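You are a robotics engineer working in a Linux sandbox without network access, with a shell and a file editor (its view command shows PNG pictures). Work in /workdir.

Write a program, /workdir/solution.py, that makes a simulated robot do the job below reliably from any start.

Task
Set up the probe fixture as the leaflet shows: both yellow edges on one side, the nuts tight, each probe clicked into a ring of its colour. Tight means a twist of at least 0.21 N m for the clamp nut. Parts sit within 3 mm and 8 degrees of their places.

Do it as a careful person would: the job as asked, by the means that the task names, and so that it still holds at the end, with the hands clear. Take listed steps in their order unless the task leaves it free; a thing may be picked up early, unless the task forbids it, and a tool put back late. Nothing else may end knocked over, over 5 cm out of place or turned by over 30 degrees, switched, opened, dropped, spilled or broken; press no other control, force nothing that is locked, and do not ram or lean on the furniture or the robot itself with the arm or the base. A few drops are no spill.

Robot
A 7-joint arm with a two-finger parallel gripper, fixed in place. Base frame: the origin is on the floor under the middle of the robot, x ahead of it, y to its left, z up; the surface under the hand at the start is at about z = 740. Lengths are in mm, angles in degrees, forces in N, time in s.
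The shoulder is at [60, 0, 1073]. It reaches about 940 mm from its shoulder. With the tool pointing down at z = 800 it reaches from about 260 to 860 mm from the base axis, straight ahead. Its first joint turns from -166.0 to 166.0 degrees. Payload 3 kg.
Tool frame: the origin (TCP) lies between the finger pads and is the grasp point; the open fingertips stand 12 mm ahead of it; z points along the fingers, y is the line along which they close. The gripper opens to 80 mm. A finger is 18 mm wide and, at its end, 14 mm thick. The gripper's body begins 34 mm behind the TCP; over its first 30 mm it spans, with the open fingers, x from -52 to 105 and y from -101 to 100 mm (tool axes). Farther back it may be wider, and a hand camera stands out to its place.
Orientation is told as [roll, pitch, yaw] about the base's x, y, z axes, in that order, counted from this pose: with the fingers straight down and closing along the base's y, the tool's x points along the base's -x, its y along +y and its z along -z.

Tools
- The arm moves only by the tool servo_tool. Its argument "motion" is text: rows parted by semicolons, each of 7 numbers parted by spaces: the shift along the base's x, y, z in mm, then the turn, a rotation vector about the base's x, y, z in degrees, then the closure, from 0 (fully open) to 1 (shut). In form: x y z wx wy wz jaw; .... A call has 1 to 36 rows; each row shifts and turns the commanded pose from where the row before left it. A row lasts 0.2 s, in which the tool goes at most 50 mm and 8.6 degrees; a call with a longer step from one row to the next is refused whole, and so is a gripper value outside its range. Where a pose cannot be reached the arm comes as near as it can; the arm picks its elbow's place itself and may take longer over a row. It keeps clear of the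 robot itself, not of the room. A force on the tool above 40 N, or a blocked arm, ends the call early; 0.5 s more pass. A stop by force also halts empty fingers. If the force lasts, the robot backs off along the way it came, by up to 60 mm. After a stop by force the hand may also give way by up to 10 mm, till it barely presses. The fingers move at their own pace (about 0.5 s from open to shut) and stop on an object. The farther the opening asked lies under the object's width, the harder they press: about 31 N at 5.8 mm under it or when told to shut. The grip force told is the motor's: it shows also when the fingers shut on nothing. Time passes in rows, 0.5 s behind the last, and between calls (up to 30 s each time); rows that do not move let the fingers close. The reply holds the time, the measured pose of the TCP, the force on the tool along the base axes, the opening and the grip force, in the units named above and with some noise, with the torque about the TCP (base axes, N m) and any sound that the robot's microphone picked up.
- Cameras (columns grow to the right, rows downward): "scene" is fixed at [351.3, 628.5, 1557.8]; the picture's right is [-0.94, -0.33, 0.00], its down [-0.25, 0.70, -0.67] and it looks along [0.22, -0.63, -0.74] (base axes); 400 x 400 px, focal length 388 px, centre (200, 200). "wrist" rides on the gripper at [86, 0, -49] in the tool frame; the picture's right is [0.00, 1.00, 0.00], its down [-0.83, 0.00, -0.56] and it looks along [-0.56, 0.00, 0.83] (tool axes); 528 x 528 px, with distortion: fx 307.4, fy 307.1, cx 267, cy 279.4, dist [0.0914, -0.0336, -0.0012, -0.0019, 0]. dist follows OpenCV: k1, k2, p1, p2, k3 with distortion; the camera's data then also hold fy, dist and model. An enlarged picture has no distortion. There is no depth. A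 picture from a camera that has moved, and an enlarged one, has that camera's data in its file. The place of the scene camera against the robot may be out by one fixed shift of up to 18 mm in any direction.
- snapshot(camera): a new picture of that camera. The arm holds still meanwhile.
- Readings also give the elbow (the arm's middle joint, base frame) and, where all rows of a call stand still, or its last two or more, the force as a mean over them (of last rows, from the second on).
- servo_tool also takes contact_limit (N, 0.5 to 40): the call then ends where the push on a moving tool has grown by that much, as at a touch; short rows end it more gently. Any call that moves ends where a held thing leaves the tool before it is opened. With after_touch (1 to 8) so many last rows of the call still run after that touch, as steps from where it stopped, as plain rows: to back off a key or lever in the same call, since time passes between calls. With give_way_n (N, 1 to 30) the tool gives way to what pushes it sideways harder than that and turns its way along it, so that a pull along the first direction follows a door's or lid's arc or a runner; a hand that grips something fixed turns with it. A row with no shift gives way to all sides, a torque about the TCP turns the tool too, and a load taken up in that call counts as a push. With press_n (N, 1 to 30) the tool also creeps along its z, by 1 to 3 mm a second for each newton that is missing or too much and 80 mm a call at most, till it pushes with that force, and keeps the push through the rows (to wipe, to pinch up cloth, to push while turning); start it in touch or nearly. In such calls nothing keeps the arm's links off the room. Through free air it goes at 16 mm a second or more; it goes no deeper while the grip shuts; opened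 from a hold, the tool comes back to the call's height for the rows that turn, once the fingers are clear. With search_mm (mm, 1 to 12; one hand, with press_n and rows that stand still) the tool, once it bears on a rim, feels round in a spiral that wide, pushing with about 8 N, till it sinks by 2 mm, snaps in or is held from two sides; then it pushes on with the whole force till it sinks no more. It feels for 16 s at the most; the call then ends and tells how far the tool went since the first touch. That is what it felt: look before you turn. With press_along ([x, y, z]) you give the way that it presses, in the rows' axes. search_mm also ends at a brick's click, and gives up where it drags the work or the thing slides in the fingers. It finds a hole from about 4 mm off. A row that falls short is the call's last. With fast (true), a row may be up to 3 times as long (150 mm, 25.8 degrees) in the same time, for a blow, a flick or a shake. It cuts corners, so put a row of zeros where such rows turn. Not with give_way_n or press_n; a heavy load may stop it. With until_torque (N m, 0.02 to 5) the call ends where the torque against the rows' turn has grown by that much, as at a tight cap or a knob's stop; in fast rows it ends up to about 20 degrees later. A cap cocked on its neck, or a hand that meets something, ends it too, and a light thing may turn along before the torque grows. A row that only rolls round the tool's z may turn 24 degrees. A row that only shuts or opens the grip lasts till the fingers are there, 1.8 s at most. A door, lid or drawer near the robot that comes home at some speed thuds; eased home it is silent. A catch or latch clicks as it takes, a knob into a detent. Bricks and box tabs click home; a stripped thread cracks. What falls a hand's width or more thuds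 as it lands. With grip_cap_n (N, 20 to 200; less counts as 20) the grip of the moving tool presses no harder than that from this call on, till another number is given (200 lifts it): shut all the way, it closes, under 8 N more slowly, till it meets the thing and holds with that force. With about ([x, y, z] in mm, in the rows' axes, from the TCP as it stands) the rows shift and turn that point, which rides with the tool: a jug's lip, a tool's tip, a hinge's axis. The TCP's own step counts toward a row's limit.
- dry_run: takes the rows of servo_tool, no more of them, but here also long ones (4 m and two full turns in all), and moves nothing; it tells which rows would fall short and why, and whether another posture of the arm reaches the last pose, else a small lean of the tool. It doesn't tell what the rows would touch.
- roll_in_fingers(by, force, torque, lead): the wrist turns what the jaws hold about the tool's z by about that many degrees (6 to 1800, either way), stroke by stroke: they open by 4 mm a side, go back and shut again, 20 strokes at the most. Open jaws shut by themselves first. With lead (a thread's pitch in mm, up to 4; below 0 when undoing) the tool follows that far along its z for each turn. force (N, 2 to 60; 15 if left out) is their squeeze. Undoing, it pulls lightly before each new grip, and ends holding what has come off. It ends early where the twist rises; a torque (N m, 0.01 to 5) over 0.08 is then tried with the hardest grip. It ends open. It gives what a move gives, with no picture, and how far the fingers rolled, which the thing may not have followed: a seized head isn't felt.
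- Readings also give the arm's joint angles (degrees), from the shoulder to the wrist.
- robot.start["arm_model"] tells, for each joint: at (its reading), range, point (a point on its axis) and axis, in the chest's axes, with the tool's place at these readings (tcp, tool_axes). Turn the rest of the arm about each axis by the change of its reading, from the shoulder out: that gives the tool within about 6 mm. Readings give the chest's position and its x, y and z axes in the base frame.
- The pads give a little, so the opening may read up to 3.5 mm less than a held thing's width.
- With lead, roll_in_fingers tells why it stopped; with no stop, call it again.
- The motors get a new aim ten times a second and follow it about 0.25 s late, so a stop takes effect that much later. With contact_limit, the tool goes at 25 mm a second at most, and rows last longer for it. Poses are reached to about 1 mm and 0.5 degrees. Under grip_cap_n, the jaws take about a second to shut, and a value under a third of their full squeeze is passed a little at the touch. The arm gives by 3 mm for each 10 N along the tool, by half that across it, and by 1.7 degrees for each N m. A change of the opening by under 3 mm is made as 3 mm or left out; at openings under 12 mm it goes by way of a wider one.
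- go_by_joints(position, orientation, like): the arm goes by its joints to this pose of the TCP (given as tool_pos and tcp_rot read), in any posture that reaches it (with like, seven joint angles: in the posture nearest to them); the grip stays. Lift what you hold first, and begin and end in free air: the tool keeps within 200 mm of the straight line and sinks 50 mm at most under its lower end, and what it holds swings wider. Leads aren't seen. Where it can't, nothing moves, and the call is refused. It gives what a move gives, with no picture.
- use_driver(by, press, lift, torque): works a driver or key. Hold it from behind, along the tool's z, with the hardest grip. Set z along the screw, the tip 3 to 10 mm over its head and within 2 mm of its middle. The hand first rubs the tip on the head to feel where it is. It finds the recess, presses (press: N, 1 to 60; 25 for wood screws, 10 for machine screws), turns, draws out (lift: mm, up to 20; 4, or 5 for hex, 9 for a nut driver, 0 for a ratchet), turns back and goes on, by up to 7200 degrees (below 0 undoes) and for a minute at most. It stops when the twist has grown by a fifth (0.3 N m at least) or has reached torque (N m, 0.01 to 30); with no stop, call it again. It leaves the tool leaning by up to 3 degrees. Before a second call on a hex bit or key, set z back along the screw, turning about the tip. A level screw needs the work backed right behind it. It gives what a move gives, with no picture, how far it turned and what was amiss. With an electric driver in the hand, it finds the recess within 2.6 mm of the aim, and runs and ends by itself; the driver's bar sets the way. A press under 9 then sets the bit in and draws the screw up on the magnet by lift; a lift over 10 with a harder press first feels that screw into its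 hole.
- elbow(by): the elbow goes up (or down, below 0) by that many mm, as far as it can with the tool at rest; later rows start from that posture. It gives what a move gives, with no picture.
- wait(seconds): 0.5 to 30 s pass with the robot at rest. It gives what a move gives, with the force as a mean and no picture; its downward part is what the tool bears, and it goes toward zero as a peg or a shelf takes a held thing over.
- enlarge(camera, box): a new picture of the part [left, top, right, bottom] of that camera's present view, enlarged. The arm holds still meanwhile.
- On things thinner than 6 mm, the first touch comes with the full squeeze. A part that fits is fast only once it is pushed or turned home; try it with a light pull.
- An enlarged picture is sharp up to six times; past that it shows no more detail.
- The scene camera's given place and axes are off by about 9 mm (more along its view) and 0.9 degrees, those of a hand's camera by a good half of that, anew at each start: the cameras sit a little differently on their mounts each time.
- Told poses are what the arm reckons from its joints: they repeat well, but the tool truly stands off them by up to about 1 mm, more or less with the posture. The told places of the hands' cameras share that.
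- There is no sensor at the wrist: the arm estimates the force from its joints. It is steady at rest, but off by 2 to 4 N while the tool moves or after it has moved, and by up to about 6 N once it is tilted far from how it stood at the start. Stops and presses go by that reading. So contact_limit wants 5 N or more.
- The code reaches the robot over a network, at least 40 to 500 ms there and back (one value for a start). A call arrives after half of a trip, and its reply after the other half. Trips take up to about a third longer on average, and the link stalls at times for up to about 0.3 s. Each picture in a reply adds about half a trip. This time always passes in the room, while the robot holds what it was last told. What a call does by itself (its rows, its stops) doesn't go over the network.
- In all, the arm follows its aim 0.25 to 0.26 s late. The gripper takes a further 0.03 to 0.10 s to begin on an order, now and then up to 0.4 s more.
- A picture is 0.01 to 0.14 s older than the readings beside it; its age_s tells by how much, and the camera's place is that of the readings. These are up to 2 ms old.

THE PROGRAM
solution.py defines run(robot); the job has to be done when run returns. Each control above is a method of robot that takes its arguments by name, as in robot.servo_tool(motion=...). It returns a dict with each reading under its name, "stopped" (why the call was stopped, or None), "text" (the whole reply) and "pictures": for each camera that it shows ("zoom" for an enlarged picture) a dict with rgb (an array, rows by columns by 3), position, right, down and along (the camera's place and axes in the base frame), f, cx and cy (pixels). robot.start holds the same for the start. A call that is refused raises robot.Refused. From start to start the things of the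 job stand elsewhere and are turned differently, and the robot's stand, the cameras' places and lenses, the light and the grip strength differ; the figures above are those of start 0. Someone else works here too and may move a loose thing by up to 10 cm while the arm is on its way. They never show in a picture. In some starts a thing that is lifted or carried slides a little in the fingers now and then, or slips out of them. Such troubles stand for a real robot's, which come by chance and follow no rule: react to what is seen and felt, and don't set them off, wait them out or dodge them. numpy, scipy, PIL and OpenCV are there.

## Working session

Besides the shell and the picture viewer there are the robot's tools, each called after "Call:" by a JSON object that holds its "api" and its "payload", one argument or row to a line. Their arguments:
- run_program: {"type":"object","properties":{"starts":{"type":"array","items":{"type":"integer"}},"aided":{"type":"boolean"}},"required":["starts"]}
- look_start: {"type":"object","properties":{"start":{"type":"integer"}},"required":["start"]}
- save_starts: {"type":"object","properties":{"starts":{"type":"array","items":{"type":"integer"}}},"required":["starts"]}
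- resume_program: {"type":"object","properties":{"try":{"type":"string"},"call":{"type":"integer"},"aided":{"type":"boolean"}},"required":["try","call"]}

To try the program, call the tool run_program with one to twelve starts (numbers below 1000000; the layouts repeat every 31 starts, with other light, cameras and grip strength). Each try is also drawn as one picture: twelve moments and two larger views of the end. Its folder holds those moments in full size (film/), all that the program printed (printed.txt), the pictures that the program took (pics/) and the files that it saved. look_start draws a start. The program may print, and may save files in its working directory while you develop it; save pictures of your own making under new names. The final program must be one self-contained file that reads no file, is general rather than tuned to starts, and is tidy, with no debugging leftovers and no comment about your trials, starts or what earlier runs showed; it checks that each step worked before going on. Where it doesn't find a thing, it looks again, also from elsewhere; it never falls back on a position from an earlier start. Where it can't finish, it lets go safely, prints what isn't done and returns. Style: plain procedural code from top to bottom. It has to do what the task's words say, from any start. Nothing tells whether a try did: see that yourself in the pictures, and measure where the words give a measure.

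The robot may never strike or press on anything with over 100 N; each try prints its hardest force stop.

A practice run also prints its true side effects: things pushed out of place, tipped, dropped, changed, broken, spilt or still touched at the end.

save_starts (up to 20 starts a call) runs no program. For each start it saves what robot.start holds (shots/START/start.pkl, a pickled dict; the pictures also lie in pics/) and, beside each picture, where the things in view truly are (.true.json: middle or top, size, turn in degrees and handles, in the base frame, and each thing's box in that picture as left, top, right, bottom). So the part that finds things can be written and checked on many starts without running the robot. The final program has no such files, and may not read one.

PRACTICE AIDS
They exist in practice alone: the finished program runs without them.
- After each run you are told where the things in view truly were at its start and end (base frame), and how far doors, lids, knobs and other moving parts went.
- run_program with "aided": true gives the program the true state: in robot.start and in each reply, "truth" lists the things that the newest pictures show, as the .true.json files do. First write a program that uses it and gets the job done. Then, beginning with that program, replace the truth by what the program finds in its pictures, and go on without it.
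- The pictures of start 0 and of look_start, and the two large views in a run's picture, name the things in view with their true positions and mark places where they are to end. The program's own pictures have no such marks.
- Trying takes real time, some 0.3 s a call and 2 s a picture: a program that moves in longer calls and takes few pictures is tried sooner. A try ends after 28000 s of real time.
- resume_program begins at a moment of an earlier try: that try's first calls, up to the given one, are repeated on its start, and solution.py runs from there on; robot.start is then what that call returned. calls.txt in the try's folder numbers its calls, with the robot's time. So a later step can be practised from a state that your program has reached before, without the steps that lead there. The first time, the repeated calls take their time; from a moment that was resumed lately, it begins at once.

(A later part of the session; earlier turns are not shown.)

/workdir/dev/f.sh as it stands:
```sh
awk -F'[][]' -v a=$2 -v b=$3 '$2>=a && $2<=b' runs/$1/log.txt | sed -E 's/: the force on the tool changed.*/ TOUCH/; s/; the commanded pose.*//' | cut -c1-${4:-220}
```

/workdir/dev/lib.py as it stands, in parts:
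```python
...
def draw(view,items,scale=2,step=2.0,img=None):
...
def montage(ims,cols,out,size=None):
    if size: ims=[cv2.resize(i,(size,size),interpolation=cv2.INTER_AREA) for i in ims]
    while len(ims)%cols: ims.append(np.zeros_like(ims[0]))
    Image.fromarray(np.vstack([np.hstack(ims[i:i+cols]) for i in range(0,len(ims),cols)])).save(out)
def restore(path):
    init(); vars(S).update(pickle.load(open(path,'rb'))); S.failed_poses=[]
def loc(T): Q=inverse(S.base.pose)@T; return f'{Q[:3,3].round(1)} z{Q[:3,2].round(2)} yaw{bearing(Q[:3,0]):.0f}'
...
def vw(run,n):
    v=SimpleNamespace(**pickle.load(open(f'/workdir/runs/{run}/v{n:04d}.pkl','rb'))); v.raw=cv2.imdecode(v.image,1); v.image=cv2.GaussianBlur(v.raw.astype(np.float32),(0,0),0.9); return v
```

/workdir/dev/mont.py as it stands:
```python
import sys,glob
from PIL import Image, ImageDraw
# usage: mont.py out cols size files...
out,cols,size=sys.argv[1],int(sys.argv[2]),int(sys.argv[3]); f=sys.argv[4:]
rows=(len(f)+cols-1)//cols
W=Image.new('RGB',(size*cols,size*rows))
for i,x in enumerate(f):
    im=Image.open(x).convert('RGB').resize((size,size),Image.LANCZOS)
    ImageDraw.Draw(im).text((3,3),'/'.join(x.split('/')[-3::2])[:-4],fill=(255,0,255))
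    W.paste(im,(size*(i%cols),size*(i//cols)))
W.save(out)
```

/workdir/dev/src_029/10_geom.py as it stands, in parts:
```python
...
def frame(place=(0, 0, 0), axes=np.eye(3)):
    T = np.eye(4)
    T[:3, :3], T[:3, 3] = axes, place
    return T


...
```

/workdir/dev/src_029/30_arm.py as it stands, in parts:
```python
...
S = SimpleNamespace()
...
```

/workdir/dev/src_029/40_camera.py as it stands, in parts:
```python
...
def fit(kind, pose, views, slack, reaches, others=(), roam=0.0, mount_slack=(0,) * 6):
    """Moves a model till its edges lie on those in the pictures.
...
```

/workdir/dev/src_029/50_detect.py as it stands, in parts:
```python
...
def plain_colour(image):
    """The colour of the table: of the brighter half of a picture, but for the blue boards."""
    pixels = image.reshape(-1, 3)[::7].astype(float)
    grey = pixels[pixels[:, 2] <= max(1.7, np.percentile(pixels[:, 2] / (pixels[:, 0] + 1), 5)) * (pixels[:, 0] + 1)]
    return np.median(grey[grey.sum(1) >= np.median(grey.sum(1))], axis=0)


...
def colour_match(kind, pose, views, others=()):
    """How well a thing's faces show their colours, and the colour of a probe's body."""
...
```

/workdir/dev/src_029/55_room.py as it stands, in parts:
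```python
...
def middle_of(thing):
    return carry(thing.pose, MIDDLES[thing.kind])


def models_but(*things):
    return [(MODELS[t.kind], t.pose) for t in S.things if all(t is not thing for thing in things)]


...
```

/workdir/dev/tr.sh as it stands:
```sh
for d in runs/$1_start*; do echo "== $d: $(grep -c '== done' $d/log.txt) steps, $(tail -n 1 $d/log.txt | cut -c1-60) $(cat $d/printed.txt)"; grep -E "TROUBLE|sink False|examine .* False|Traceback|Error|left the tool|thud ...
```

```bash
cd /workdir; bash dev/tr.sh 031 | awk '/^==/{n=0} {if(n++<26) print}'
```

```text
== runs/031_start1: 12 steps, [3670] memory 561 Not done: grey probe, black probe, brown probe, blue probe, red probe; the fingers met something beside the probe.
[100] examine unit None False 0.81 [-181.9   -9.4    4.4]
[109] examine unit None False 0.82 [-178.3   -4.7    7.4]
[136] examine unit None False 0.34 [-55.9 -19.5  43. ]
[148] examine unit None False 0.58 [ -31.7 -387.4   64.3]
[154] examine unit None False 0.56 [  85.7 -388.8   58. ]
[178] examine unit None False 0.35 [-265.4   -2.9   50.3]
[202] examine unit None False 0.64 [  52.9 -390.6   58. ]
[211] examine unit None False 0.49 [ 139.7 -389.5   55.8]
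[226] TROUBLE in locate no unit is to be seen
[242] examine unit None False 0.69 [-180.    -6.2    7.1]
[251] examine unit None False 0.78 [-178.6   -4.8    7.9]
[278] examine unit None False 0.44 [   3.2 -394.    57.1]
[284] examine unit None False 0.43 [  64.5 -394.2   57.3]
[293] examine unit None False 0.4 [131.7 -28.3  57.4]
[299] examine unit None False 0.35 [23.7 10.4 40.9]
[347] TROUBLE in locate no unit is to be seen
[363] examine unit None False 0.62 [-179.3   -5.     4.7]
[390] examine unit None False 0.49 [  62.7 -394.5   57.7]
[396] examine unit None False 0.45 [   1.2 -394.1   57.2]
[405] examine unit None False 0.36 [123.9 -11.9  41. ]
[411] examine unit None False 0.36 [20.2 10.7 46. ]
[448] examine unit None False 0.37 [-54.5   3.6  42.9]
[457] examine unit None False 0.53 [ -19.1 -394.5   57.7]
[473] TROUBLE in locate no unit is to be seen
[489] examine unit None False 0.79 [-179.7   -5.7    6.6]
== runs/031_start10: 17 steps, [788] memory 561 
[359] TROUBLE in pick the probe is no longer where it was
[369] examine probe grey False 0.92 [ -28.6 -156.4    6.1]
[573]    servo_tool {} z 919.9 F [0.3, -2.8, 3.0] w 0.0 heard: thud | stopped in row 9: the held thing left the tool
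[573] TROUBLE in travel the arm did not get to its pose
[582] examine probe black False 0.44 [208.7 213.6   7.2]
== runs/031_start124: 17 steps, [816] memory 561 
[140]    servo_tool {} z 940.2 F [0.4, 1.4, -1.8] w 0.0 heard: thud | stopped in row 10: the held thing left the tool
[140] TROUBLE in travel the arm did not get to its pose
[190] examine tube None False 0.84 [-368.2  -84.9   11.9]
[475]    servo_tool {} z 860.7 F [-0.5, 0.1, -0.9] w 0.0 stopped in row 13: the held thing left the tool
[475] TROUBLE in travel the arm did not get to its pose
[672] TROUBLE in pick the probe is no longer where it was
[682] examine probe brown False 0.86 [  92.7 -124.1    5.8]
== runs/031_start16: 12 steps, [1624] memory 561 Not done: grey probe, black probe, brown probe, blue probe, red probe; no grey probe is to be seen.
[42] TROUBLE in fetch the hand cannot get at the jaw
[206] examine tube None False 0.8 [250.  -90.4  15. ]
[215] examine tube None False 0.82 [251.6 -92.7  17.1]
[274]  sink False left 7.0 off [-0.61  0.29]
[412]    servo_tool {} z 860.3 F [-0.5, 0.7, -0.4] w 0.0 heard: thud | stopped in row 15: the held thing left the tool
[412] TROUBLE in travel the arm did not get to its pose
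[567] examine probe grey False 0.36 [116.2 -64.7  45.3]
[576] examine probe grey False 0.35 [335.  -50.7  52.5]
[594] examine probe grey False 0.38 [ 42.6 -57.8  21. ]
[603] examine probe grey False 0.34 [ 79.  -34.7  19.9]
[621] examine probe grey False 0.37 [-291.3  -87.7   53.2]
[627] examine probe grey False 0.35 [-329.9  -88.8   52.8]
[633] examine probe grey False 0.35 [-313.5  -86.9   53.1]
[648] examine probe grey False 0.35 [305.1 -75.9  52.9]
[660] examine probe grey False 0.37 [405.3 -71.   12.6]
[672] examine probe grey False 0.44 [124.3 -80.8  44.6]
[693] TROUBLE in locate no grey probe is to be seen
[709] examine probe grey False 0.34 [ 37.2  10.9 138.7]
[718] examine probe grey False 0.38 [293.6 -78.3  53.4]
[724] examine probe grey False 0.36 [278.5 -77.9  53.8]
[736] examine probe grey False 0.37 [318.3 -89.2  53.1]
[742] examine probe grey False 0.34 [404.9 -71.6  11.9]
[757] examine probe grey False 0.36 [136.    2.6   0.9]
[763] examine probe grey False 0.36 [110.4 -62.3  44.6]
[781] examine probe grey False 0.35 [-329.1  -90.9   52.7]
== runs/031_start24: 12 steps, [961] memory 561 Not done: grey probe, black probe, brown probe, blue probe, red probe; no grey probe is to be seen.
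[337]    servo_tool {} z 920.1 F [-1.1, -2.1, 0.0] w 0.0 stopped in row 20: the held thing left the tool
[337] TROUBLE in travel the arm did not get to its pose
[391]    servo_tool {} z 900.0 F [-3.2, -2.2, -0.3] w 0.0 heard: thud | stopped in row 13: the held thing left the tool
[391] TROUBLE in travel the arm did not get to its pose
[413] TROUBLE in fetch the hand cannot get at the probe
[601] TROUBLE in fetch the hand cannot get at the probe
[683] TROUBLE in locate no grey probe is to be seen
[693] TROUBLE in fetch the hand cannot get at the probe
[775] TROUBLE in locate no grey probe is to be seen
[785] TROUBLE in fetch the hand cannot get at the probe
[867] TROUBLE in locate no grey probe is to be seen
[877] TROUBLE in fetch the hand cannot get at the probe
[960] TROUBLE in locate no grey probe is to be seen
== runs/031_start27: 17 steps, [774] memory 561 
[455]  sink False left 7.8 off [-0.56 -0.15]
[480] TROUBLE in pick the probe is no longer where it was
[490] examine probe grey False 0.75 [383.3  50.   14.5]
== runs/031_start30: 17 steps, [719] memory 561 
[36] TROUBLE in pick the jaw is no longer where it was
[46] examine jaw None False 0.85 [-363.5 -144.1    0. ]
[138] examine tube None False 0.78 [-85.1  59.    2.4]
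== runs/031_start8: 17 steps, [863] memory 560 
[224] TROUBLE in pick the nut is no longer where it was
[234] examine nut None False 0.86 [  80.7 -133.9    0.2]
[514]    servo_tool {} z 899.6 F [0.7, 2.0, 1.6] w 0.0 heard: thud | stopped in row 13: the held thing left the tool
[514] TROUBLE in travel the arm did not get to its pose
[547]    servo_tool {} z 859.7 F [0.4, 2.2, 1.6] w 0.0 heard: thud | stopped in row 18: the held thing left the tool
[547] TROUBLE in travel the arm did not get to its pose
[556] examine probe grey False 0.36 [121.4  53.3   4.4]
[734]    servo_tool {} z 859.8 F [-1.4, 1.1, 0.8] w 0.0 stopped in row 3: the held thing left the tool
[734] TROUBLE in travel the arm did not get to its pose
```

```bash
cd /workdir && bash dev/f.sh 031_start1 15 125 200; echo; grep -n "== done\|TROUBLE" runs/031_start1/log.txt | cut -c1-110 | head -70
```

```text
[15] calibrate [618.4 -75.4 739.3] -90.81 [ 3.8 -2.3  1.9]
[15] leaflet [-46.1 223.5   4.4] z[ 0.01 -0.88  0.48] yaw0.1
[18] survey [315.  40.   0.] nut:82 nut:76 blue:74 brown:73 black:69 grey:68 grey:65 brown:62 black:58 red:57
[21] survey [-315.   40.    0.] nut:82 nut:76 blue:74 brown:73 black:69 grey:68 grey:65 brown:62 black:58 red:57 unit:81 jaw:82 jaw:77 plate:65 tube:60 tube:53
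[24] survey [ 120. -130.    0.] nut:82 nut:76 blue:74 brown:73 black:69 grey:68 brown:62 unit:81 jaw:82 jaw:77 plate:65 tube:60 tube:53 red:73 grey:70 black:64
[27] survey [-120. -130.    0.] nut:82 nut:76 blue:74 brown:73 black:69 grey:68 brown:62 unit:81 jaw:82 jaw:77 plate:65 tube:60 red:73 grey:70 black:64 tube:46
[30] survey [ 430. -140.    0.] nut:82 nut:76 blue:74 brown:73 black:69 grey:68 brown:62 unit:81 jaw:82 jaw:77 plate:65 tube:60 red:73 black:64 tube:46 grey:63
[33] survey [-430. -140.    0.] nut:82 nut:76 blue:74 brown:73 black:69 grey:68 brown:62 unit:81 jaw:82 jaw:77 plate:65 tube:60 red:73 black:64 tube:46 grey:63 tube:65
[36] survey [ 0. 90.  0.] nut:82 nut:76 blue:74 brown:73 black:69 grey:68 brown:62 unit:81 jaw:82 jaw:77 plate:65 tube:60 red:73 black:64 grey:63 tube:65 tube:52 tube:43
[36] == done bearings
[42]  board [-1.6 -0.9  0. ] 0.55
[42] examine jaw None True 0.75 [-290.8 -109.4    8.6] z[ 0.01 -0.17  0.98] yaw-151.9
[42] pick jaw cost 1.68 w 73.6 spare 9 hand [-294.4 -114.5   26. ] z[ 0.33  0.34 -0.88] yaw24.2 ->  [-50.3  -0.   32. ] z[-0.38 -0.   -0.92] yaw-180.0
[45]  fit pick jaw 0.82 d [-0.08  0.39 -0.14] w [0.  0.  0.3]
[48]  settle [-0.17 -0.03 -0.01] [-0.15 -0.12  0.09]
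[49]    servo_tool {'contact_limit': 8} z 765.3 F [-0.1, 2.0, 1.7] w 80.0 
[51]  picked w 73.8 F [0.9, 1.3, -0.6] 28.1
[55]  fit measure_grip jaw 0.81 d [-1.35  0.01  0.83] w [-0.3 -0.5  0.1]
[55]  fit measure_grip jaw 0.81 d [-0.31  0.02 -2.19] w [-0.4 -0.5  0. ]
[55]  fit measure_grip jaw 0.81 d [-1.35  0.01  0.83] w [-0.3 -0.5  0.1]
[55]  guide base [-1.14  0.15  0.14] 0.73
[57]  settle [ 0.14  0.06 -0.48] [0.14 0.25 0.35]
[58]    servo_tool {'contact_limit': 8} z 779.7 F [-1.0, 2.3, 2.6] w 73.8 
[59]    servo_tool {'contact_limit': 8} z 772.4 F [-1.2, 2.7, 7.4] w 73.8 
[59]  sink True left -0.4 off [0.14 0.06]
[59]  inserted, left -0.26
[65]  fit follow_fixture base 0.76 d [-0.54  0.07  0.08] w [ 0.  0. -0.]
[65]  fit confirm jaw 0.82 d [ 0.59  0.25 -0.28] w [ 0.6 -0.7 -0. ]
[65]  fit confirm jaw 0.8 d [ 0.5   0.31 -4.07] w [ 0.5 -0.7 -0. ]
[65]  fit confirm jaw 0.78 d [ 0.36  0.41 -7.8 ] w [ 0.6 -0.6 -0.1]
[65]  fit confirm jaw 0.3 d [ 0.37 -0.41  5.75] w [-0.4 -0.  -0.1]
[65]  confirmed jaw [-54.5   0.   14. ] z[0. 0. 1.] yaw0.0 cpu 49 real 210 t 127.8
[65] == done jaw
[71]  board [-0.8  0.6  0. ] 0.65
[71] examine jaw None True 0.67 [-382.4  -24.1    9.3] z[ 0.   -0.01  1.  ] yaw57.3
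[71] pick jaw cost 2.9 w 20 spare 9 hand [-368.7  -33.    27.2] z[-0.33  0.21 -0.92] yaw147.3 ->  [54.5 16.2 32. ] z[-0.   -0.38 -0.92] yaw-90.0
[74]  fit pick jaw 0.91 d [-0.32 -0.11 -0.05] w [-0.   0.  -0.1]
[75]  settle [-0.19 -0.3   1.34] [-0.28 -0.13 -0.17]
[76]    servo_tool {'contact_limit': 8} z 765.4 F [-0.3, 2.2, 1.0] w 32.5 
[78]  picked w 19.5 F [-1.4, 1.2, -1.8] 28.0
[82]  fit measure_grip jaw 0.97 d [-0.18  0.13  1.08] w [ 0.  -0.7  0.2]
[82]  guide base [0.5  0.5  0.01] 0.92
[86]  settle [ 0.67  0.01 -0.33] [-0.42  0.19  0.02]
[87]    servo_tool {'contact_limit': 8} z 778.1 F [0.6, -0.4, 3.6] w 19.5 
[88]    servo_tool {'contact_limit': 8} z 771.2 F [-0.2, 0.3, 5.8] w 19.5 
[88]  sink True left -0.7 off [-0.13 -0.09]
[88]  inserted, left -0.76
[94]  fit follow_fixture base 0.77 d [1.42 0.68 0.33] w [ 0.  0. -0.]
[94]  fit confirm jaw 0.89 d [ 0.1   0.31 -0.21] w [-0.2 -0.1  0.2]
[94]  fit confirm jaw 0.89 d [-0.08  0.37 -3.92] w [-0.1 -0.   0.2]
[94]  fit confirm jaw 0.38 d [0.14 0.17 1.43] w [-5.  -0.8 -0.4]
[94]  fit confirm jaw 0.39 d [ 0.08  0.25 -1.63] w [-5.1  0.4 -0.5]
[94]  confirmed jaw [54.5  0.  14. ] z[0. 0. 1.] yaw180.0 cpu 54 real 247 t 172.1
[94] == done jaw
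[100] examine unit None False 0.81 [-181.9   -9.4    4.4] z[0.16 0.04 0.99] yaw176.0
[103] survey [-177.   -8.    0.] 160 unit nut:82 nut:76 blue:74 brown:73 black:69 grey:68 brown:62 plate:65 tube:60 red:73 black:64 grey:63 tube:65 tube:52 tube:43 unit:82 tube:53 tube:52
[109] examine unit None False 0.82 [-178.3   -4.7    7.4] z[ 0.14 -0.    0.99] yaw176.2
[112] survey [-174.   -5.    0.] 160 unit nut:82 nut:76 blue:74 brown:73 black:69 grey:68 brown:62 plate:65 red:73 black:64 grey:63 tube:65 tube:69
[115] survey [-315.   40.    0.] 160 unit nut:82 nut:76 blue:74 brown:73 black:69 grey:68 brown:62 plate:65 red:73 black:64 grey:63 tube:65 tube:69 tube:64
[118] survey [-315.   40.    0.] 225 unit nut:82 nut:76 blue:74 brown:73 black:69 grey:68 brown:62 plate:65 red:73 black:64 grey:63 tube:65 tube:69 tube:64 tube:88
[121] survey [-200.  170.    0.] 225 unit nut:82 nut:76 blue:74 brown:73 black:69 grey:68 brown:62 plate:65 red:73 black:64 grey:63 tube:65 tube:69 tube:88
[124] survey [-430. -140.    0.] 225 unit nut:82 nut:76 blue:74 brown:73 black:69 grey:68 brown:62 plate:65 red:73 black:64 grey:63 tube:65 tube:69 tube:88 tube:80 tube:74

10:[36] == done bearings
33:[65] == done jaw
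54:[94] == done jaw
91:[226] TROUBLE in locate no unit is to be seen hand [406.4  90.3 253.7] z[ 0.18  0.25 -0.95] yaw-125.9 [-31.
126:[347] TROUBLE in locate no unit is to be seen hand [405.7  88.9 253.4] z[ 0.18  0.25 -0.95] yaw-126.0 [-15
163:[473] TROUBLE in locate no unit is to be seen hand [466.5  66.  254.4] z[ 0.03  0.31 -0.95] yaw-96.1 [-29.
198:[589] TROUBLE in locate no unit is to be seen hand [406.8  89.9 254.2] z[ 0.18  0.24 -0.95] yaw-126.2 [-45
226:[633] == done unit
318:[1075] TROUBLE in locate no tube is to be seen hand [322.4  51.7 282.8] z[ 0.06  0.09 -0.99] yaw57.5 [-11.
344:[1117] == done tube
402:[1381] TROUBLE in fetch the hand cannot get at the tube hand [-16.4 -41.4 222.3] z[-0.07 -0.03 -1.  ] yaw2
458:[1622] TROUBLE in locate no tube is to be seen hand [466.1  66.  253.5] z[ 0.03  0.31 -0.95] yaw-96.4 [-19
525:[1928] TROUBLE in locate no tube is to be seen hand [467.3  64.9 253.9] z[ 0.03  0.31 -0.95] yaw-96.2 [-19
554:[2050] TROUBLE in pick the fingers did not keep the tube hand [57.  44.1 30.7] z[ 0.03 -0.26 -0.96] yaw-88
624:[2365] TROUBLE in locate no tube is to be seen hand [417.8  75.4 198.8] z[ 0.08  0.11 -0.99] yaw53.3 [-68.
704:[2734] TROUBLE in locate no tube is to be seen hand [415.6  96.7 198.6] z[ 0.08  0.11 -0.99] yaw54.3 [-46.
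736:[2816] == done tube
782:[2860] == done plate
819:[2917] == done nut
855:[2968] == done nut
860:[2977] TROUBLE in pick the probe is no longer where it was hand [351.3  40.5  63.5] z[ 0.06  0.12 -0.99] y
879:[3028] TROUBLE in pick the fingers met something beside the probe hand [  65.2 -131.2  283.2] z[-0.1   0.0
886:[3045] TROUBLE in pick the fingers did not keep the probe hand [  99.4 -144.9   29.6] z[-0.63  0.34 -0.7 ]
897:[3080] TROUBLE in pick the fingers met something beside the probe hand [  91.2 -133.   283.3] z[ 0.1   0.0
928:[3122] TROUBLE in pick the fingers met something beside the probe hand [  66.7 -130.7  284.5] z[-0.1   0.0
931:[3132] TROUBLE in fetch the hand cannot get at the probe hand [  65.7 -118.9  212.8] z[-0.04  0.05 -1.  ] 
981:[3183] == done grey
1057:[3283] TROUBLE in insert the probe does not go in hand [-28.7  -5.8 146.8] z[-0.18  0.62 -0.76] yaw-72.0 
1114:[3380] == done black
1147:[3432] == done brown
1154:[3447] TROUBLE in pick the fingers met something beside the probe hand [  68.  -131.8  284. ] z[-0.1   0.
1162:[3467] TROUBLE in pick the fingers met something beside the probe hand [  65.9 -139.8  284. ] z[-0.09  0.
1170:[3488] TROUBLE in pick the fingers met something beside the probe hand [  66.7 -139.   284.7] z[-0.1   0.
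1178:[3506] TROUBLE in pick the fingers met something beside the probe hand [  86.3 -174.8  283.3] z[ 0.07 -0.
1181:[3516] TROUBLE in fetch the hand cannot get at the probe hand [  89.1 -159.5  195.7] z[-0.13 -0.03 -0.99]
1214:[3630] TROUBLE in pick the fingers met something beside the probe hand [  63.6 -155.4  284. ] z[-0.1   0.
1222:[3650] TROUBLE in pick the fingers met something beside the probe hand [  64.9 -155.5  284.6] z[-0.09  0.
1230:[3669] TROUBLE in pick the fingers met something beside the probe hand [  64.5 -153.9  282.5] z[-0.1   0.
```

View /workdir/runs/031_start1/film.png

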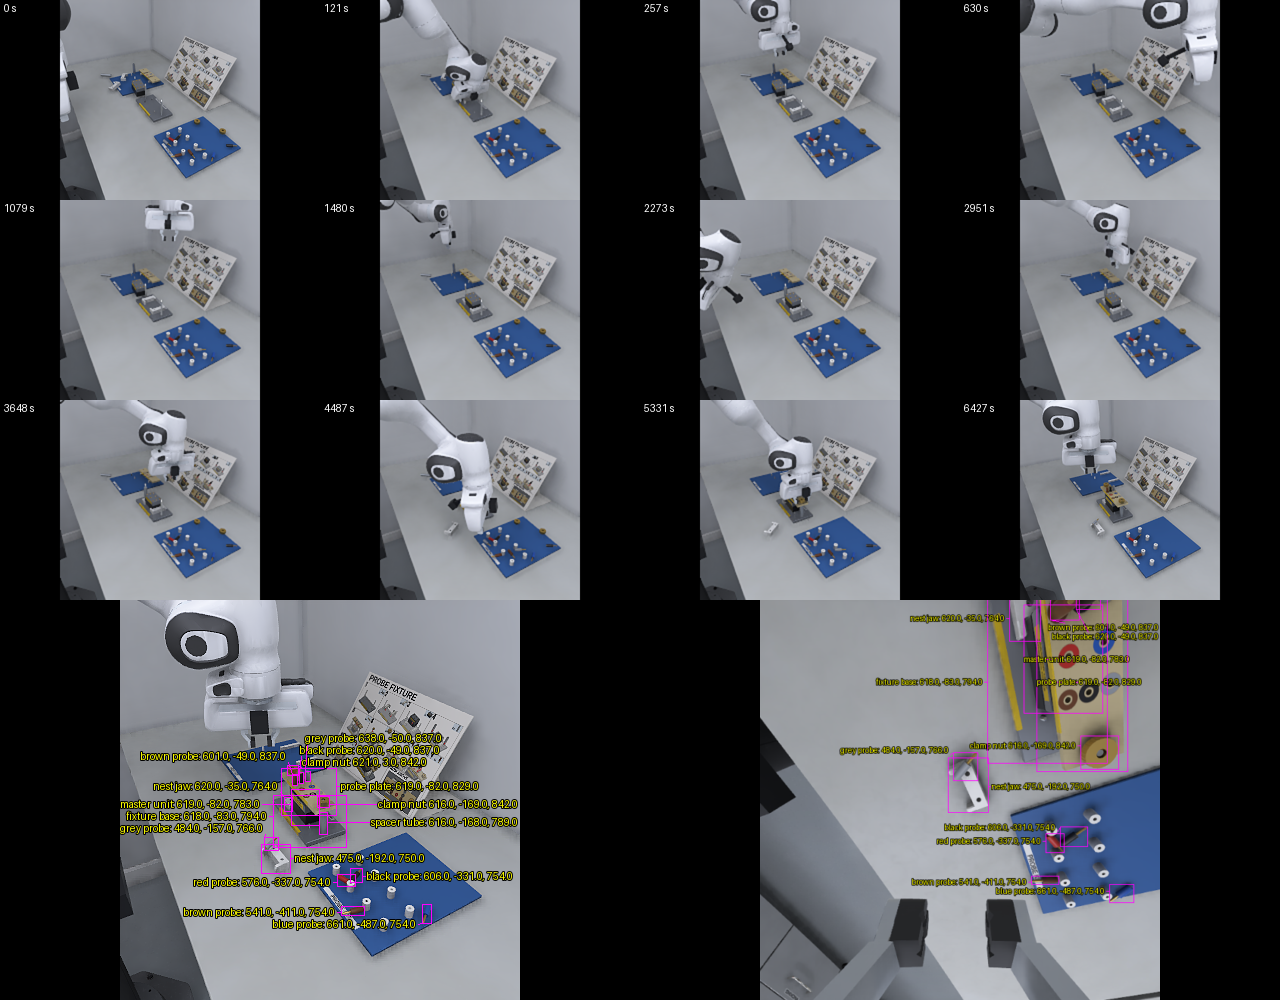

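```bash
cd /workdir && cat > dev/t42.py <<'E'
exec(open('/workdir/dev/lib.py').read())
run='031_start1'; restore(f'runs/{run}/s0094.pkl'); V=[vw(run,97),vw(run,100)]
t=[t for t in S.things if t.kind=='unit'][0]; place=middle_of(t); print(loc(t.pose))
print([(loc(frame(p))[:22],c) for p,c in S.lights]); print([plain_colour(v.image) for v in V])
S.table_colour = min(S.lights, key=lambda light: np.linalg.norm(light[0] - place))[1]; print(S.table_colour)
p,s=fit('unit',t.pose,V,[4,4,4,8,8,8],[2.5,2,1.5,1,.7],models_but(t),roam=8); print(loc(p),s,colour_match('unit',p,V,models_but(t)))
montage([draw(v,[('unit',p)],1.5) for v in V],2,'/tmp/m.png')
E
python dev/t42.py
```

```text
[-181.9   -9.4    4.4] z[0.16 0.04 0.99] yaw176
[('[315.7  39.4  10. ] z[', array([187.49, 191.64, 197.76])), ('[-314.3   38.9   10. ]', array([139.13, 140.79, 143.46])), ('[ 120.9 -130.8   10. ]', array([172.66, 176.32, 181.6 ])), ('[-119.1 -131.    10. ]', array([179.62, 183.21, 187.98])), ('[ 430.9 -140.5   10. ]', array([188.16, 191.9 , 197.09])), ('[-429.1 -141.2   10. ]', array([150.35, 153.57, 158.01])), ('[ 0.7 89.1 10. ] z[0. ', array([156.81, 159.87, 163.69]))]
[array([155.22, 156.82, 161.21]), array([148.27, 151.54, 156.21])]
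[179.62 183.21 187.98]
[-182.1   -4.2    7.1] z[ 0.18 -0.04  0.98] yaw176 0.7116633576935746 (0.23428253649197173, None)
```

View /tmp/m.png

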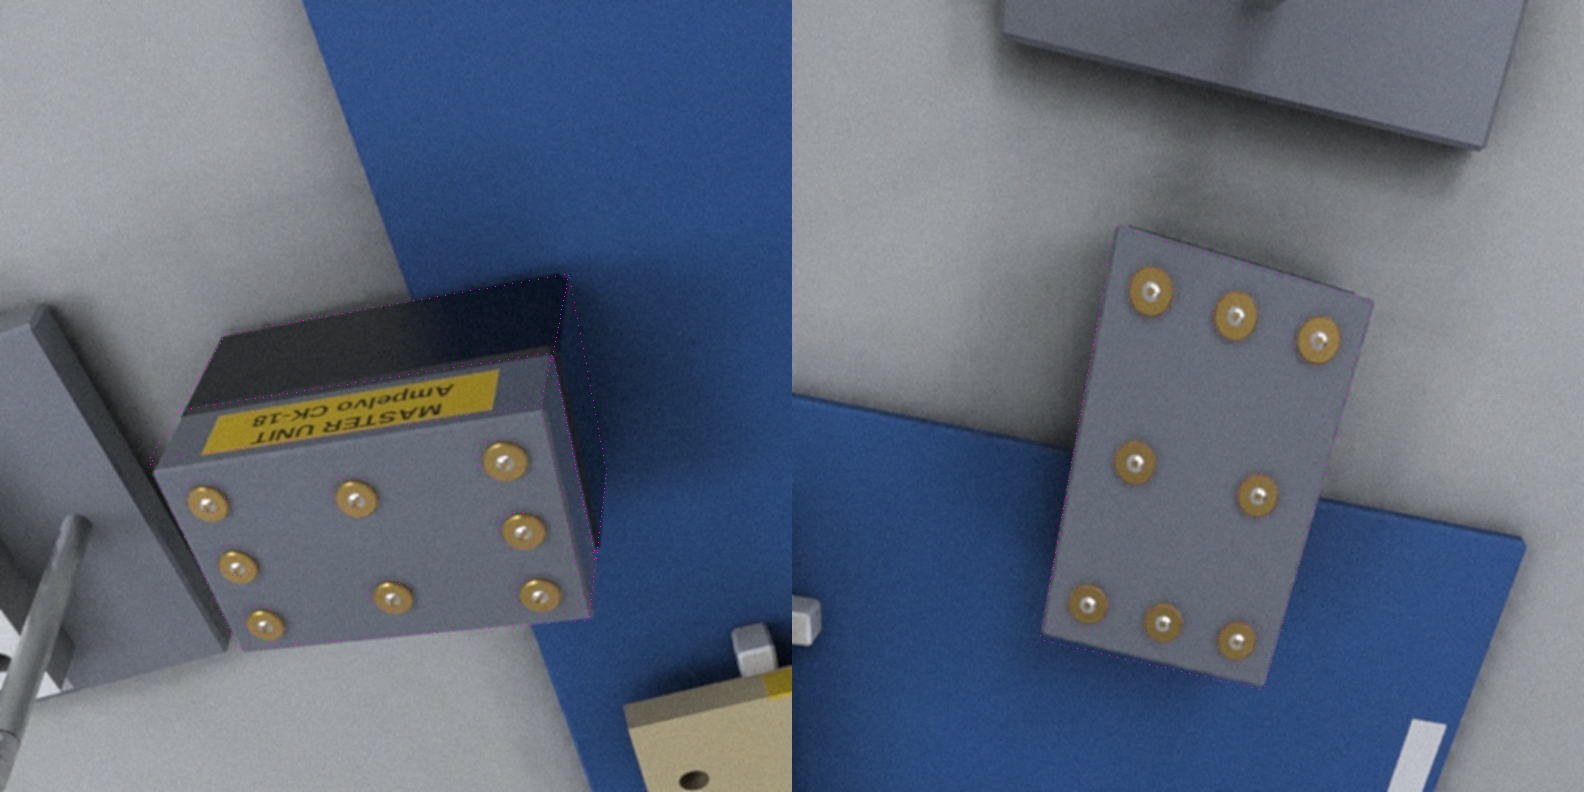

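```bash
cd /workdir && grep -E "examine|TROUBLE|== done|pick |survey" runs/031_start16/log.txt | awk -F'[][]' '$2>=385 && $2<=570' | cut -c1-190; echo; grep -E "examine|TROUBLE|== done|pick |survey" runs/031_start24/log.txt | awk -F'[][]' '$2>=370 && $2<=700' | cut -c1-190 | awk '/survey/{s++; if(s>6) next} {print}'
```

```text
[397] == done nut
[403] examine probe grey True 0.84 [367.7 -13.3  13.3] z[-0.94  0.35  0.02] yaw-17.2
[403] pick probe cost 5.33 w 12 spare 1.7 hand [352.2  -7.5  22.8] z[-0.14  0.05 -0.99] yaw159.4 ->  [  73.7 -124.4   15. ] z[ 0.07 -0.11 -0.99] yaw-59.2
[406]  fit pick probe 0.96 d [-0.34  0.29  0.03] w [-0.1  0.  -0.3]
[412] TROUBLE in travel the arm did not get to its pose hand [191.4 -75.  120.5] z[-0.02 -0.04 -1.  ] yaw-118.9 [-13.9, 20.9, -14.6, 125.3, 8.3, 37.3, -4.8]
[421] examine probe grey True 0.83 [269.4  55.6  14.1] z[ 0.99  0.1  -0.  ] yaw-10.5
[431] examine probe grey True 0.82 [269.5  55.7  13.9] z[ 0.99  0.1  -0.  ] yaw-0.7
[431] pick probe cost 3.92 w 12 spare 9 hand [301.8  59.   22.7] z[-0.13 -0.01 -0.99] yaw5.9 ->  [  83.  -136.7   14.8] z[-0.11  0.06 -0.99] yaw-29.3
[434]  fit pick probe 0.97 d [-0.42 -0.28  0.  ] w [-0. -0.  0.]
[450] examine probe grey True 0.68 [  54.5 -119.4    6.8] z[ 0.86 -0.5  -0.04] yaw43.3
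[450] pick probe cost 3.72 w 12 spare 9 hand [  87.6 -138.7   16.3] z[-0.64  0.37 -0.68] yaw149.8 ->  [-30.3  28.8 112.9] z[-0.17 -0.69 -0.71] yaw75.7
[453]  fit pick probe 0.92 d [-0.55 -0.38  0.01] w [-0.   0.   0.3]
[473] == done grey
[479] examine probe black True 0.8 [461.4  93.7   4.9] z[ 0.07 -1.    0.01] yaw178.0
[479] pick probe cost 5.02 w 12 spare 9 hand [464.4  49.5  16.5] z[-0.05  0.7  -0.71] yaw93.9 ->  [-27.2  -9.6 119.4] z[-0.36  0.61 -0.71] yaw-59.2
[484]  fit pick probe 0.93 d [-0.87  0.07  0.01] w [ 0.  -0.   0.2]
[507] == done black
[513] examine probe brown True 0.85 [242.4  20.5  14.5] z[ 0.86  0.52 -0.  ] yaw119.0
[513] pick probe cost 6.41 w 12 spare 1.6 hand [254.1  27.5  22.7] z[ 0.11  0.07 -0.99] yaw31.0 ->  [  72.1 -121.7   14. ] z[ 0.07 -0.11 -0.99] yaw-59.3
[516]  fit pick probe 0.98 d [ 0.12 -0.69 -0.01] w [-0. -0. -0.]
[534] examine probe brown True 0.87 [  65.4 -110.     5.7] z[ 0.52 -0.86  0.  ] yaw31.1
[534] pick probe cost 4.06 w 12 spare 9 hand [  86.6 -145.4   16.4] z[-0.36  0.61 -0.71] yaw121.0 ->  [-27.5 -27.2 116.3] z[-0.36  0.61 -0.71] yaw-59.3
[537]  fit pick probe 0.94 d [-0.37  0.08 -0.01] w [-0.   0.   0.2]
[555] == done brown
[558] survey [315.  40.   0.] 160 probe black:73 red:71 brown:66 blue:61
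[561] survey [ 0.  0. 94.] 130 probe black:73 red:71 brown:66 blue:61 grey:36
[567] examine probe grey False 0.36 [116.2 -64.7  45.3] z[ 0.    0.01 -1.  ] yaw90.7
[570] survey [315.  40.   0.] 225 probe black:73 red:71 brown:66 blue:61 grey:35

[380] examine probe grey True 0.87 [  52.2 -136.5    5.9] z[ 1. -0.  0.] yaw82.8
[380] pick probe cost 3.33 w 12 spare 9 hand [  90.5 -136.6   16.5] z[-0.7   0.   -0.71] yaw179.9 ->  [-30.3  28.1 113.3] z[-0.18 -0.68 -0.71] yaw75.0
[383]  fit pick probe 0.93 d [0.61 0.25 0.02] w [-0.  -0.   0.3]
[391] TROUBLE in travel the arm did not get to its pose hand [ 63.2 -98.4 160.3] z[-0.6  -0.17 -0.78] yaw-114.6 [6.0, 17.2, -28.1, 125.6, 39.5, 72.0, -14.8]
[397] survey [  55. -100.    0.] 160 probe brown:84 red:74 brown:74 grey:73 black:67 blue:69 black:61 grey:65
[403] examine probe grey True 0.83 [ -0.6 -62.8   5.7] z[1.   0.05 0.01] yaw-178.0
[413] examine probe grey True 0.87 [ -0.4 -62.8   6.2] z[1.   0.05 0.  ] yaw-160.8
[413] TROUBLE in fetch the hand cannot get at the probe hand [ 42.6 -41.6 192.7] z[ 0.04  0.06 -1.  ] yaw-125.9 [12.1, 6.2, -19.0, 135.1, 0.7, 35.3, 28.8]
[423] examine probe grey True 0.84 [345.5  32.6  14.5] z[ 0.79 -0.62 -0.  ] yaw-58.5
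[429] examine probe brown True 0.92 [391.2 -23.7  14.5] z[-0.83  0.56  0.  ] yaw-109.1
[429] pick probe cost 3.03 w 12 spare 0.6 hand [379.9 -16.2  22.7] z[-0.11  0.07 -0.99] yaw-33.7 ->  [ 130.9 -145.9   14. ] z[-0.09  0.09 -0.99] yaw-45.0
[432]  fit pick probe 0.96 d [-1.27 -0.46 -0.02] w [-0.  0. -0.]
[449] examine probe brown True 0.87 [ 139.5 -155.5    6.7] z[-0.7   0.71 -0.01] yaw-132.8
[449] pick probe cost 4.72 w 12 spare 2.6 hand [365.5  16.8  21.6] z[ 0. -0. -1.] yaw-38.0 ->  [ -38.5 -132.4   12.9] z[-0.  0. -1.] yaw-120.0
[452]  fit pick probe 0.98 d [-0.36 -0.47  0.01] w [ 0.  -0.  -0.1]
[469] examine probe grey True 0.92 [ -25.5 -108.9    6.3] z[-0.5  -0.87  0.  ] yaw19.8
[469] pick probe cost 3.69 w 12 spare 9 hand [ -44.5 -142.1   16.5] z[ 0.35  0.61 -0.71] yaw60.2 ->  [-30.4  27.7 113.3] z[-0.18 -0.68 -0.71] yaw75.0
[472]  fit pick probe 0.93 d [ 0.09 -0.31  0.01] w [0. 0. 0.]
[493] == done grey
[499] examine probe black True 0.72 [391.3  51.   15. ] z[ 0.96 -0.26  0.  ] yaw153.1
[499] pick probe cost 5.04 w 12 spare 3.0 hand [417.2  43.9  23.5] z[-0.25  0.07 -0.97] yaw-15.3 ->  [ -41.8 -133.9   14.2] z[-0.22  0.13 -0.97] yaw-30.1
[502]  fit pick probe 0.92 d [-1.02 -1.65 -0.05] w [-0.   0.   0.2]
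[520] examine probe black True 0.85 [ -66.  -119.9    6.3] z[ 0.87 -0.5   0.  ] yaw61.0
[520] pick probe cost 3.64 w 12 spare 9 hand [ -32.7 -138.9   16.5] z[-0.61  0.35 -0.71] yaw150.2 ->  [-25.8  -7.2 113.3] z[-0.5   0.5  -0.71] yaw-45.1
[523]  fit pick probe 0.94 d [ 0.16 -0.35 -0.01] w [-0.   0.  -0.2]
[544] == done black
[550] examine probe brown True 0.82 [ 139.7 -155.7    7.3] z[-0.7   0.71 -0.02] yaw-131.8
[550] pick probe cost 4.23 w 12 spare 9 hand [ 117.2 -132.8   13.8] z[ 0.01 -0.01 -1.  ] yaw-45.4 ->  [ 122.5 -136.5   12.9] z[ 0. -0. -1.] yaw150.0
[553]  fit pick probe 0.95 d [-0.61 -0.37 -0.01] w [ 0.  -0.   0.7]
[571] examine probe brown True 0.82 [  94.7 -121.     6.4] z[ 0.87 -0.5   0.  ] yaw59.8
[571] pick probe cost 3.5 w 12 spare 9 hand [ 127.9 -140.1   16.5] z[-0.61  0.35 -0.71] yaw150.1 ->  [-25.9 -25.1 113.3] z[-0.5   0.5  -0.71] yaw-45.0
[574]  fit pick probe 0.94 d [-0.06  0.39 -0.01] w [-0.   0.  -0.1]
[595] == done brown
[601] examine probe grey True 0.84 [ -0.6 -62.9   5.8] z[1.   0.05 0.  ] yaw-107.8
[601] TROUBLE in fetch the hand cannot get at the probe hand [ 40.8 -63.8 176. ] z[-0.14  0.01 -0.99] yaw174.1 [37.0, 9.1, -45.8, 135.8, 23.1, 40.5, 69.7]
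[608] survey [315.  40.   0.] 160 probe red:92 brown:79 blue:69 black:61 grey:84
[611] survey [ 0. -0. 94.] 130 probe red:92 brown:79 blue:69 black:61 grey:84
[614] survey [315.  40.   0.] 225 probe red:92 brown:79 blue:69 grey:84 black:76
[617] survey [200. 170.   0.] 225 probe red:92 brown:79 blue:69 grey:84 black:76
[620] survey [ 430. -140.    0.] 225 probe red:92 brown:79 blue:69 grey:84 black:76
[683] TROUBLE in locate no grey probe is to be seen hand [-433.9  114.3  268.9] z[-0.09  0.14 -0.99] yaw-58.4 [32.2, 43.8, -1.4, 65.1, 1.3, 61.7, -0.8]
[693] examine probe grey True 0.83 [ -0.7 -62.9   6.2] z[1.   0.04 0.  ] yaw-143.9
[693] TROUBLE in fetch the hand cannot get at the probe hand [ 40.9 -61.8 175.3] z[-0.13  0.01 -0.99] yaw173.6 [8.9, 7.0, -17.6, 135.8, 15.7, 39.2, 75.5]
```

```bash
cd /workdir && bash dev/f.sh 031_start16 412 421 220; ls runs/031_start16/ | grep -E "o(41|42|55|56|57)" ; python dev/mont.py /tmp/m.png 2 792 runs/031_start16/o415_survey.jpg runs/031_start16/o561_survey.jpg
```

```text
[412]    servo_tool {} z 860.3 F [-0.5, 0.7, -0.4] w 0.0 heard: thud | stopped in row 15: the held thing left the tool
[412] TROUBLE in travel the arm did not get to its pose hand [191.4 -75.  120.5] z[-0.02 -0.04 -1.  ] yaw-118.9 [-13.9, 20.9, -14.6, 125.3, 8.3, 37.3, -4.8]
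[421]  board [-0.4  0.5  0. ] 0.97
[421] examine probe grey True 0.83 [269.4  55.6  14.1] z[ 0.99  0.1  -0.  ] yaw-10.5
o418_examine.jpg
o421_examine.jpg
o425_follow_fixture.jpg
o428_examine.jpg
o554_confirm.jpg
o555_follow_fixture.jpg
o558_survey.jpg
o561_survey.jpg
o564_examine.jpg
o567_examine.jpg
o570_survey.jpg
o573_examine.jpg
o576_examine.jpg
o579_survey.jpgTraceback (most recent call last):
  File "/workdir/dev/mont.py", line 8, in <module>
    im=Image.open(x).convert('RGB').resize((size,size),Image.LANCZOS)
       ~~~~~~~~~~^^^
    fp = builtins.open(filename, "rb")
FileNotFoundError: [Errno 2] No such file or directory: 'runs/031_start16/o415_survey.jpg'
```

View /tmp/m.png

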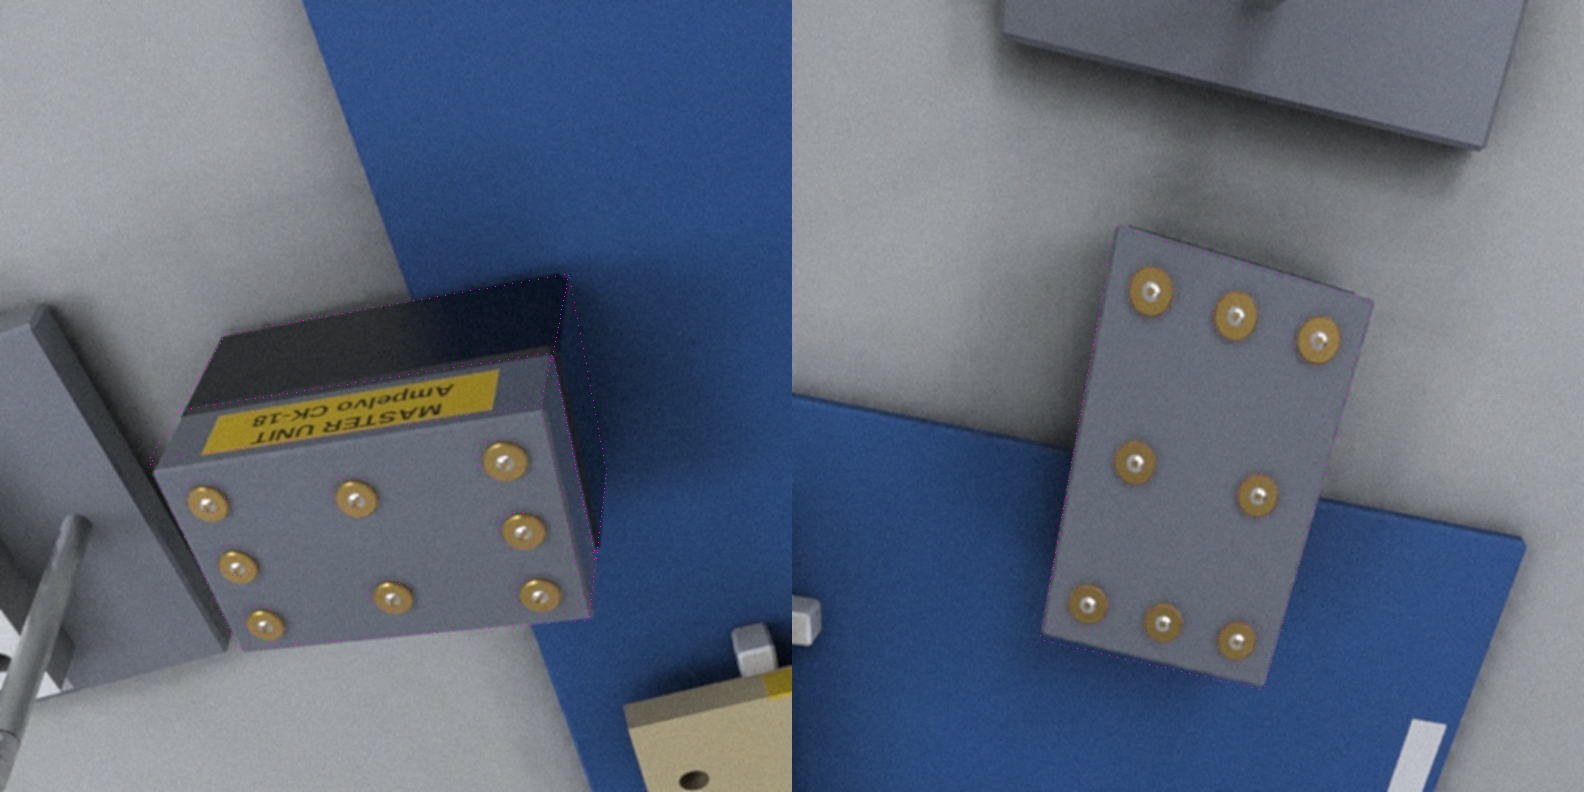

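```bash
cd /workdir && grep -E "survey" runs/031_start16/log.txt | awk -F'[][]' '$2>=555 && $2<=700' | cut -c1-150; python dev/mont.py /tmp/m.png 2 792 runs/031_start16/o561_survey.jpg runs/031_start16/o567_examine.jpg
```

```text
[558] survey [315.  40.   0.] 160 probe black:73 red:71 brown:66 blue:61
[561] survey [ 0.  0. 94.] 130 probe black:73 red:71 brown:66 blue:61 grey:36
[570] survey [315.  40.   0.] 225 probe black:73 red:71 brown:66 blue:61 grey:35
[579] survey [200. 170.   0.] 225 probe black:73 red:71 brown:66 blue:61
[582] survey [ 430. -140.    0.] 225 probe black:73 red:71 brown:66 blue:61
[585] survey [480. 190.   0.] 225 probe black:73 red:71 brown:66 blue:61
[588] survey [ 120. -130.    0.] 225 probe black:73 red:71 brown:66 blue:55 grey:38
[597] survey [ 0. 90.  0.] 225 probe black:73 red:71 brown:66 blue:55 grey:34
[606] survey [  -0. -260.    0.] 225 probe black:73 red:71 brown:66 blue:55
[609] survey [-120. -130.    0.] 225 probe black:73 red:71 brown:66 blue:55
[612] survey [-200.  170.    0.] 225 probe black:73 red:71 brown:66 blue:55
[615] survey [-315.   40.    0.] 225 probe black:73 red:71 brown:66 blue:55 grey:37 grey:35 grey:35
[636] survey [-430. -140.    0.] 225 probe black:73 red:71 brown:66 blue:55
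[639] survey [-480.  190.    0.] 225 probe black:73 red:71 brown:66 blue:55
[642] survey [315.  40.   0.] 160 probe black:73 red:71 brown:66 blue:69 grey:35
[651] survey [200. 170.   0.] 160 probe black:73 red:71 brown:66 blue:69
[654] survey [ 430. -140.    0.] 160 probe black:73 red:71 brown:66 blue:69 grey:37
[663] survey [480. 190.   0.] 160 probe black:73 red:71 brown:66 blue:69
[666] survey [ 120. -130.    0.] 160 probe black:73 red:71 brown:66 blue:69 grey:44
[675] survey [ 0. 90.  0.] 160 probe black:73 red:71 brown:66 blue:69
[678] survey [  -0. -260.    0.] 160 probe black:73 red:71 brown:66 blue:69
[681] survey [-120. -130.    0.] 160 probe black:73 red:71 brown:66 blue:69
[684] survey [-200.  170.    0.] 160 probe black:73 red:71 brown:66 blue:69
[687] survey [-315.   40.    0.] 160 probe black:73 red:71 brown:66 blue:69
[690] survey [-430. -140.    0.] 160 probe black:73 red:71 brown:66 blue:69
[693] survey [-480.  190.    0.] 160 probe black:73 red:71 brown:66 blue:69
[700] survey [315.  40.   0.] 160 probe black:73 red:71 brown:66 blue:69
```

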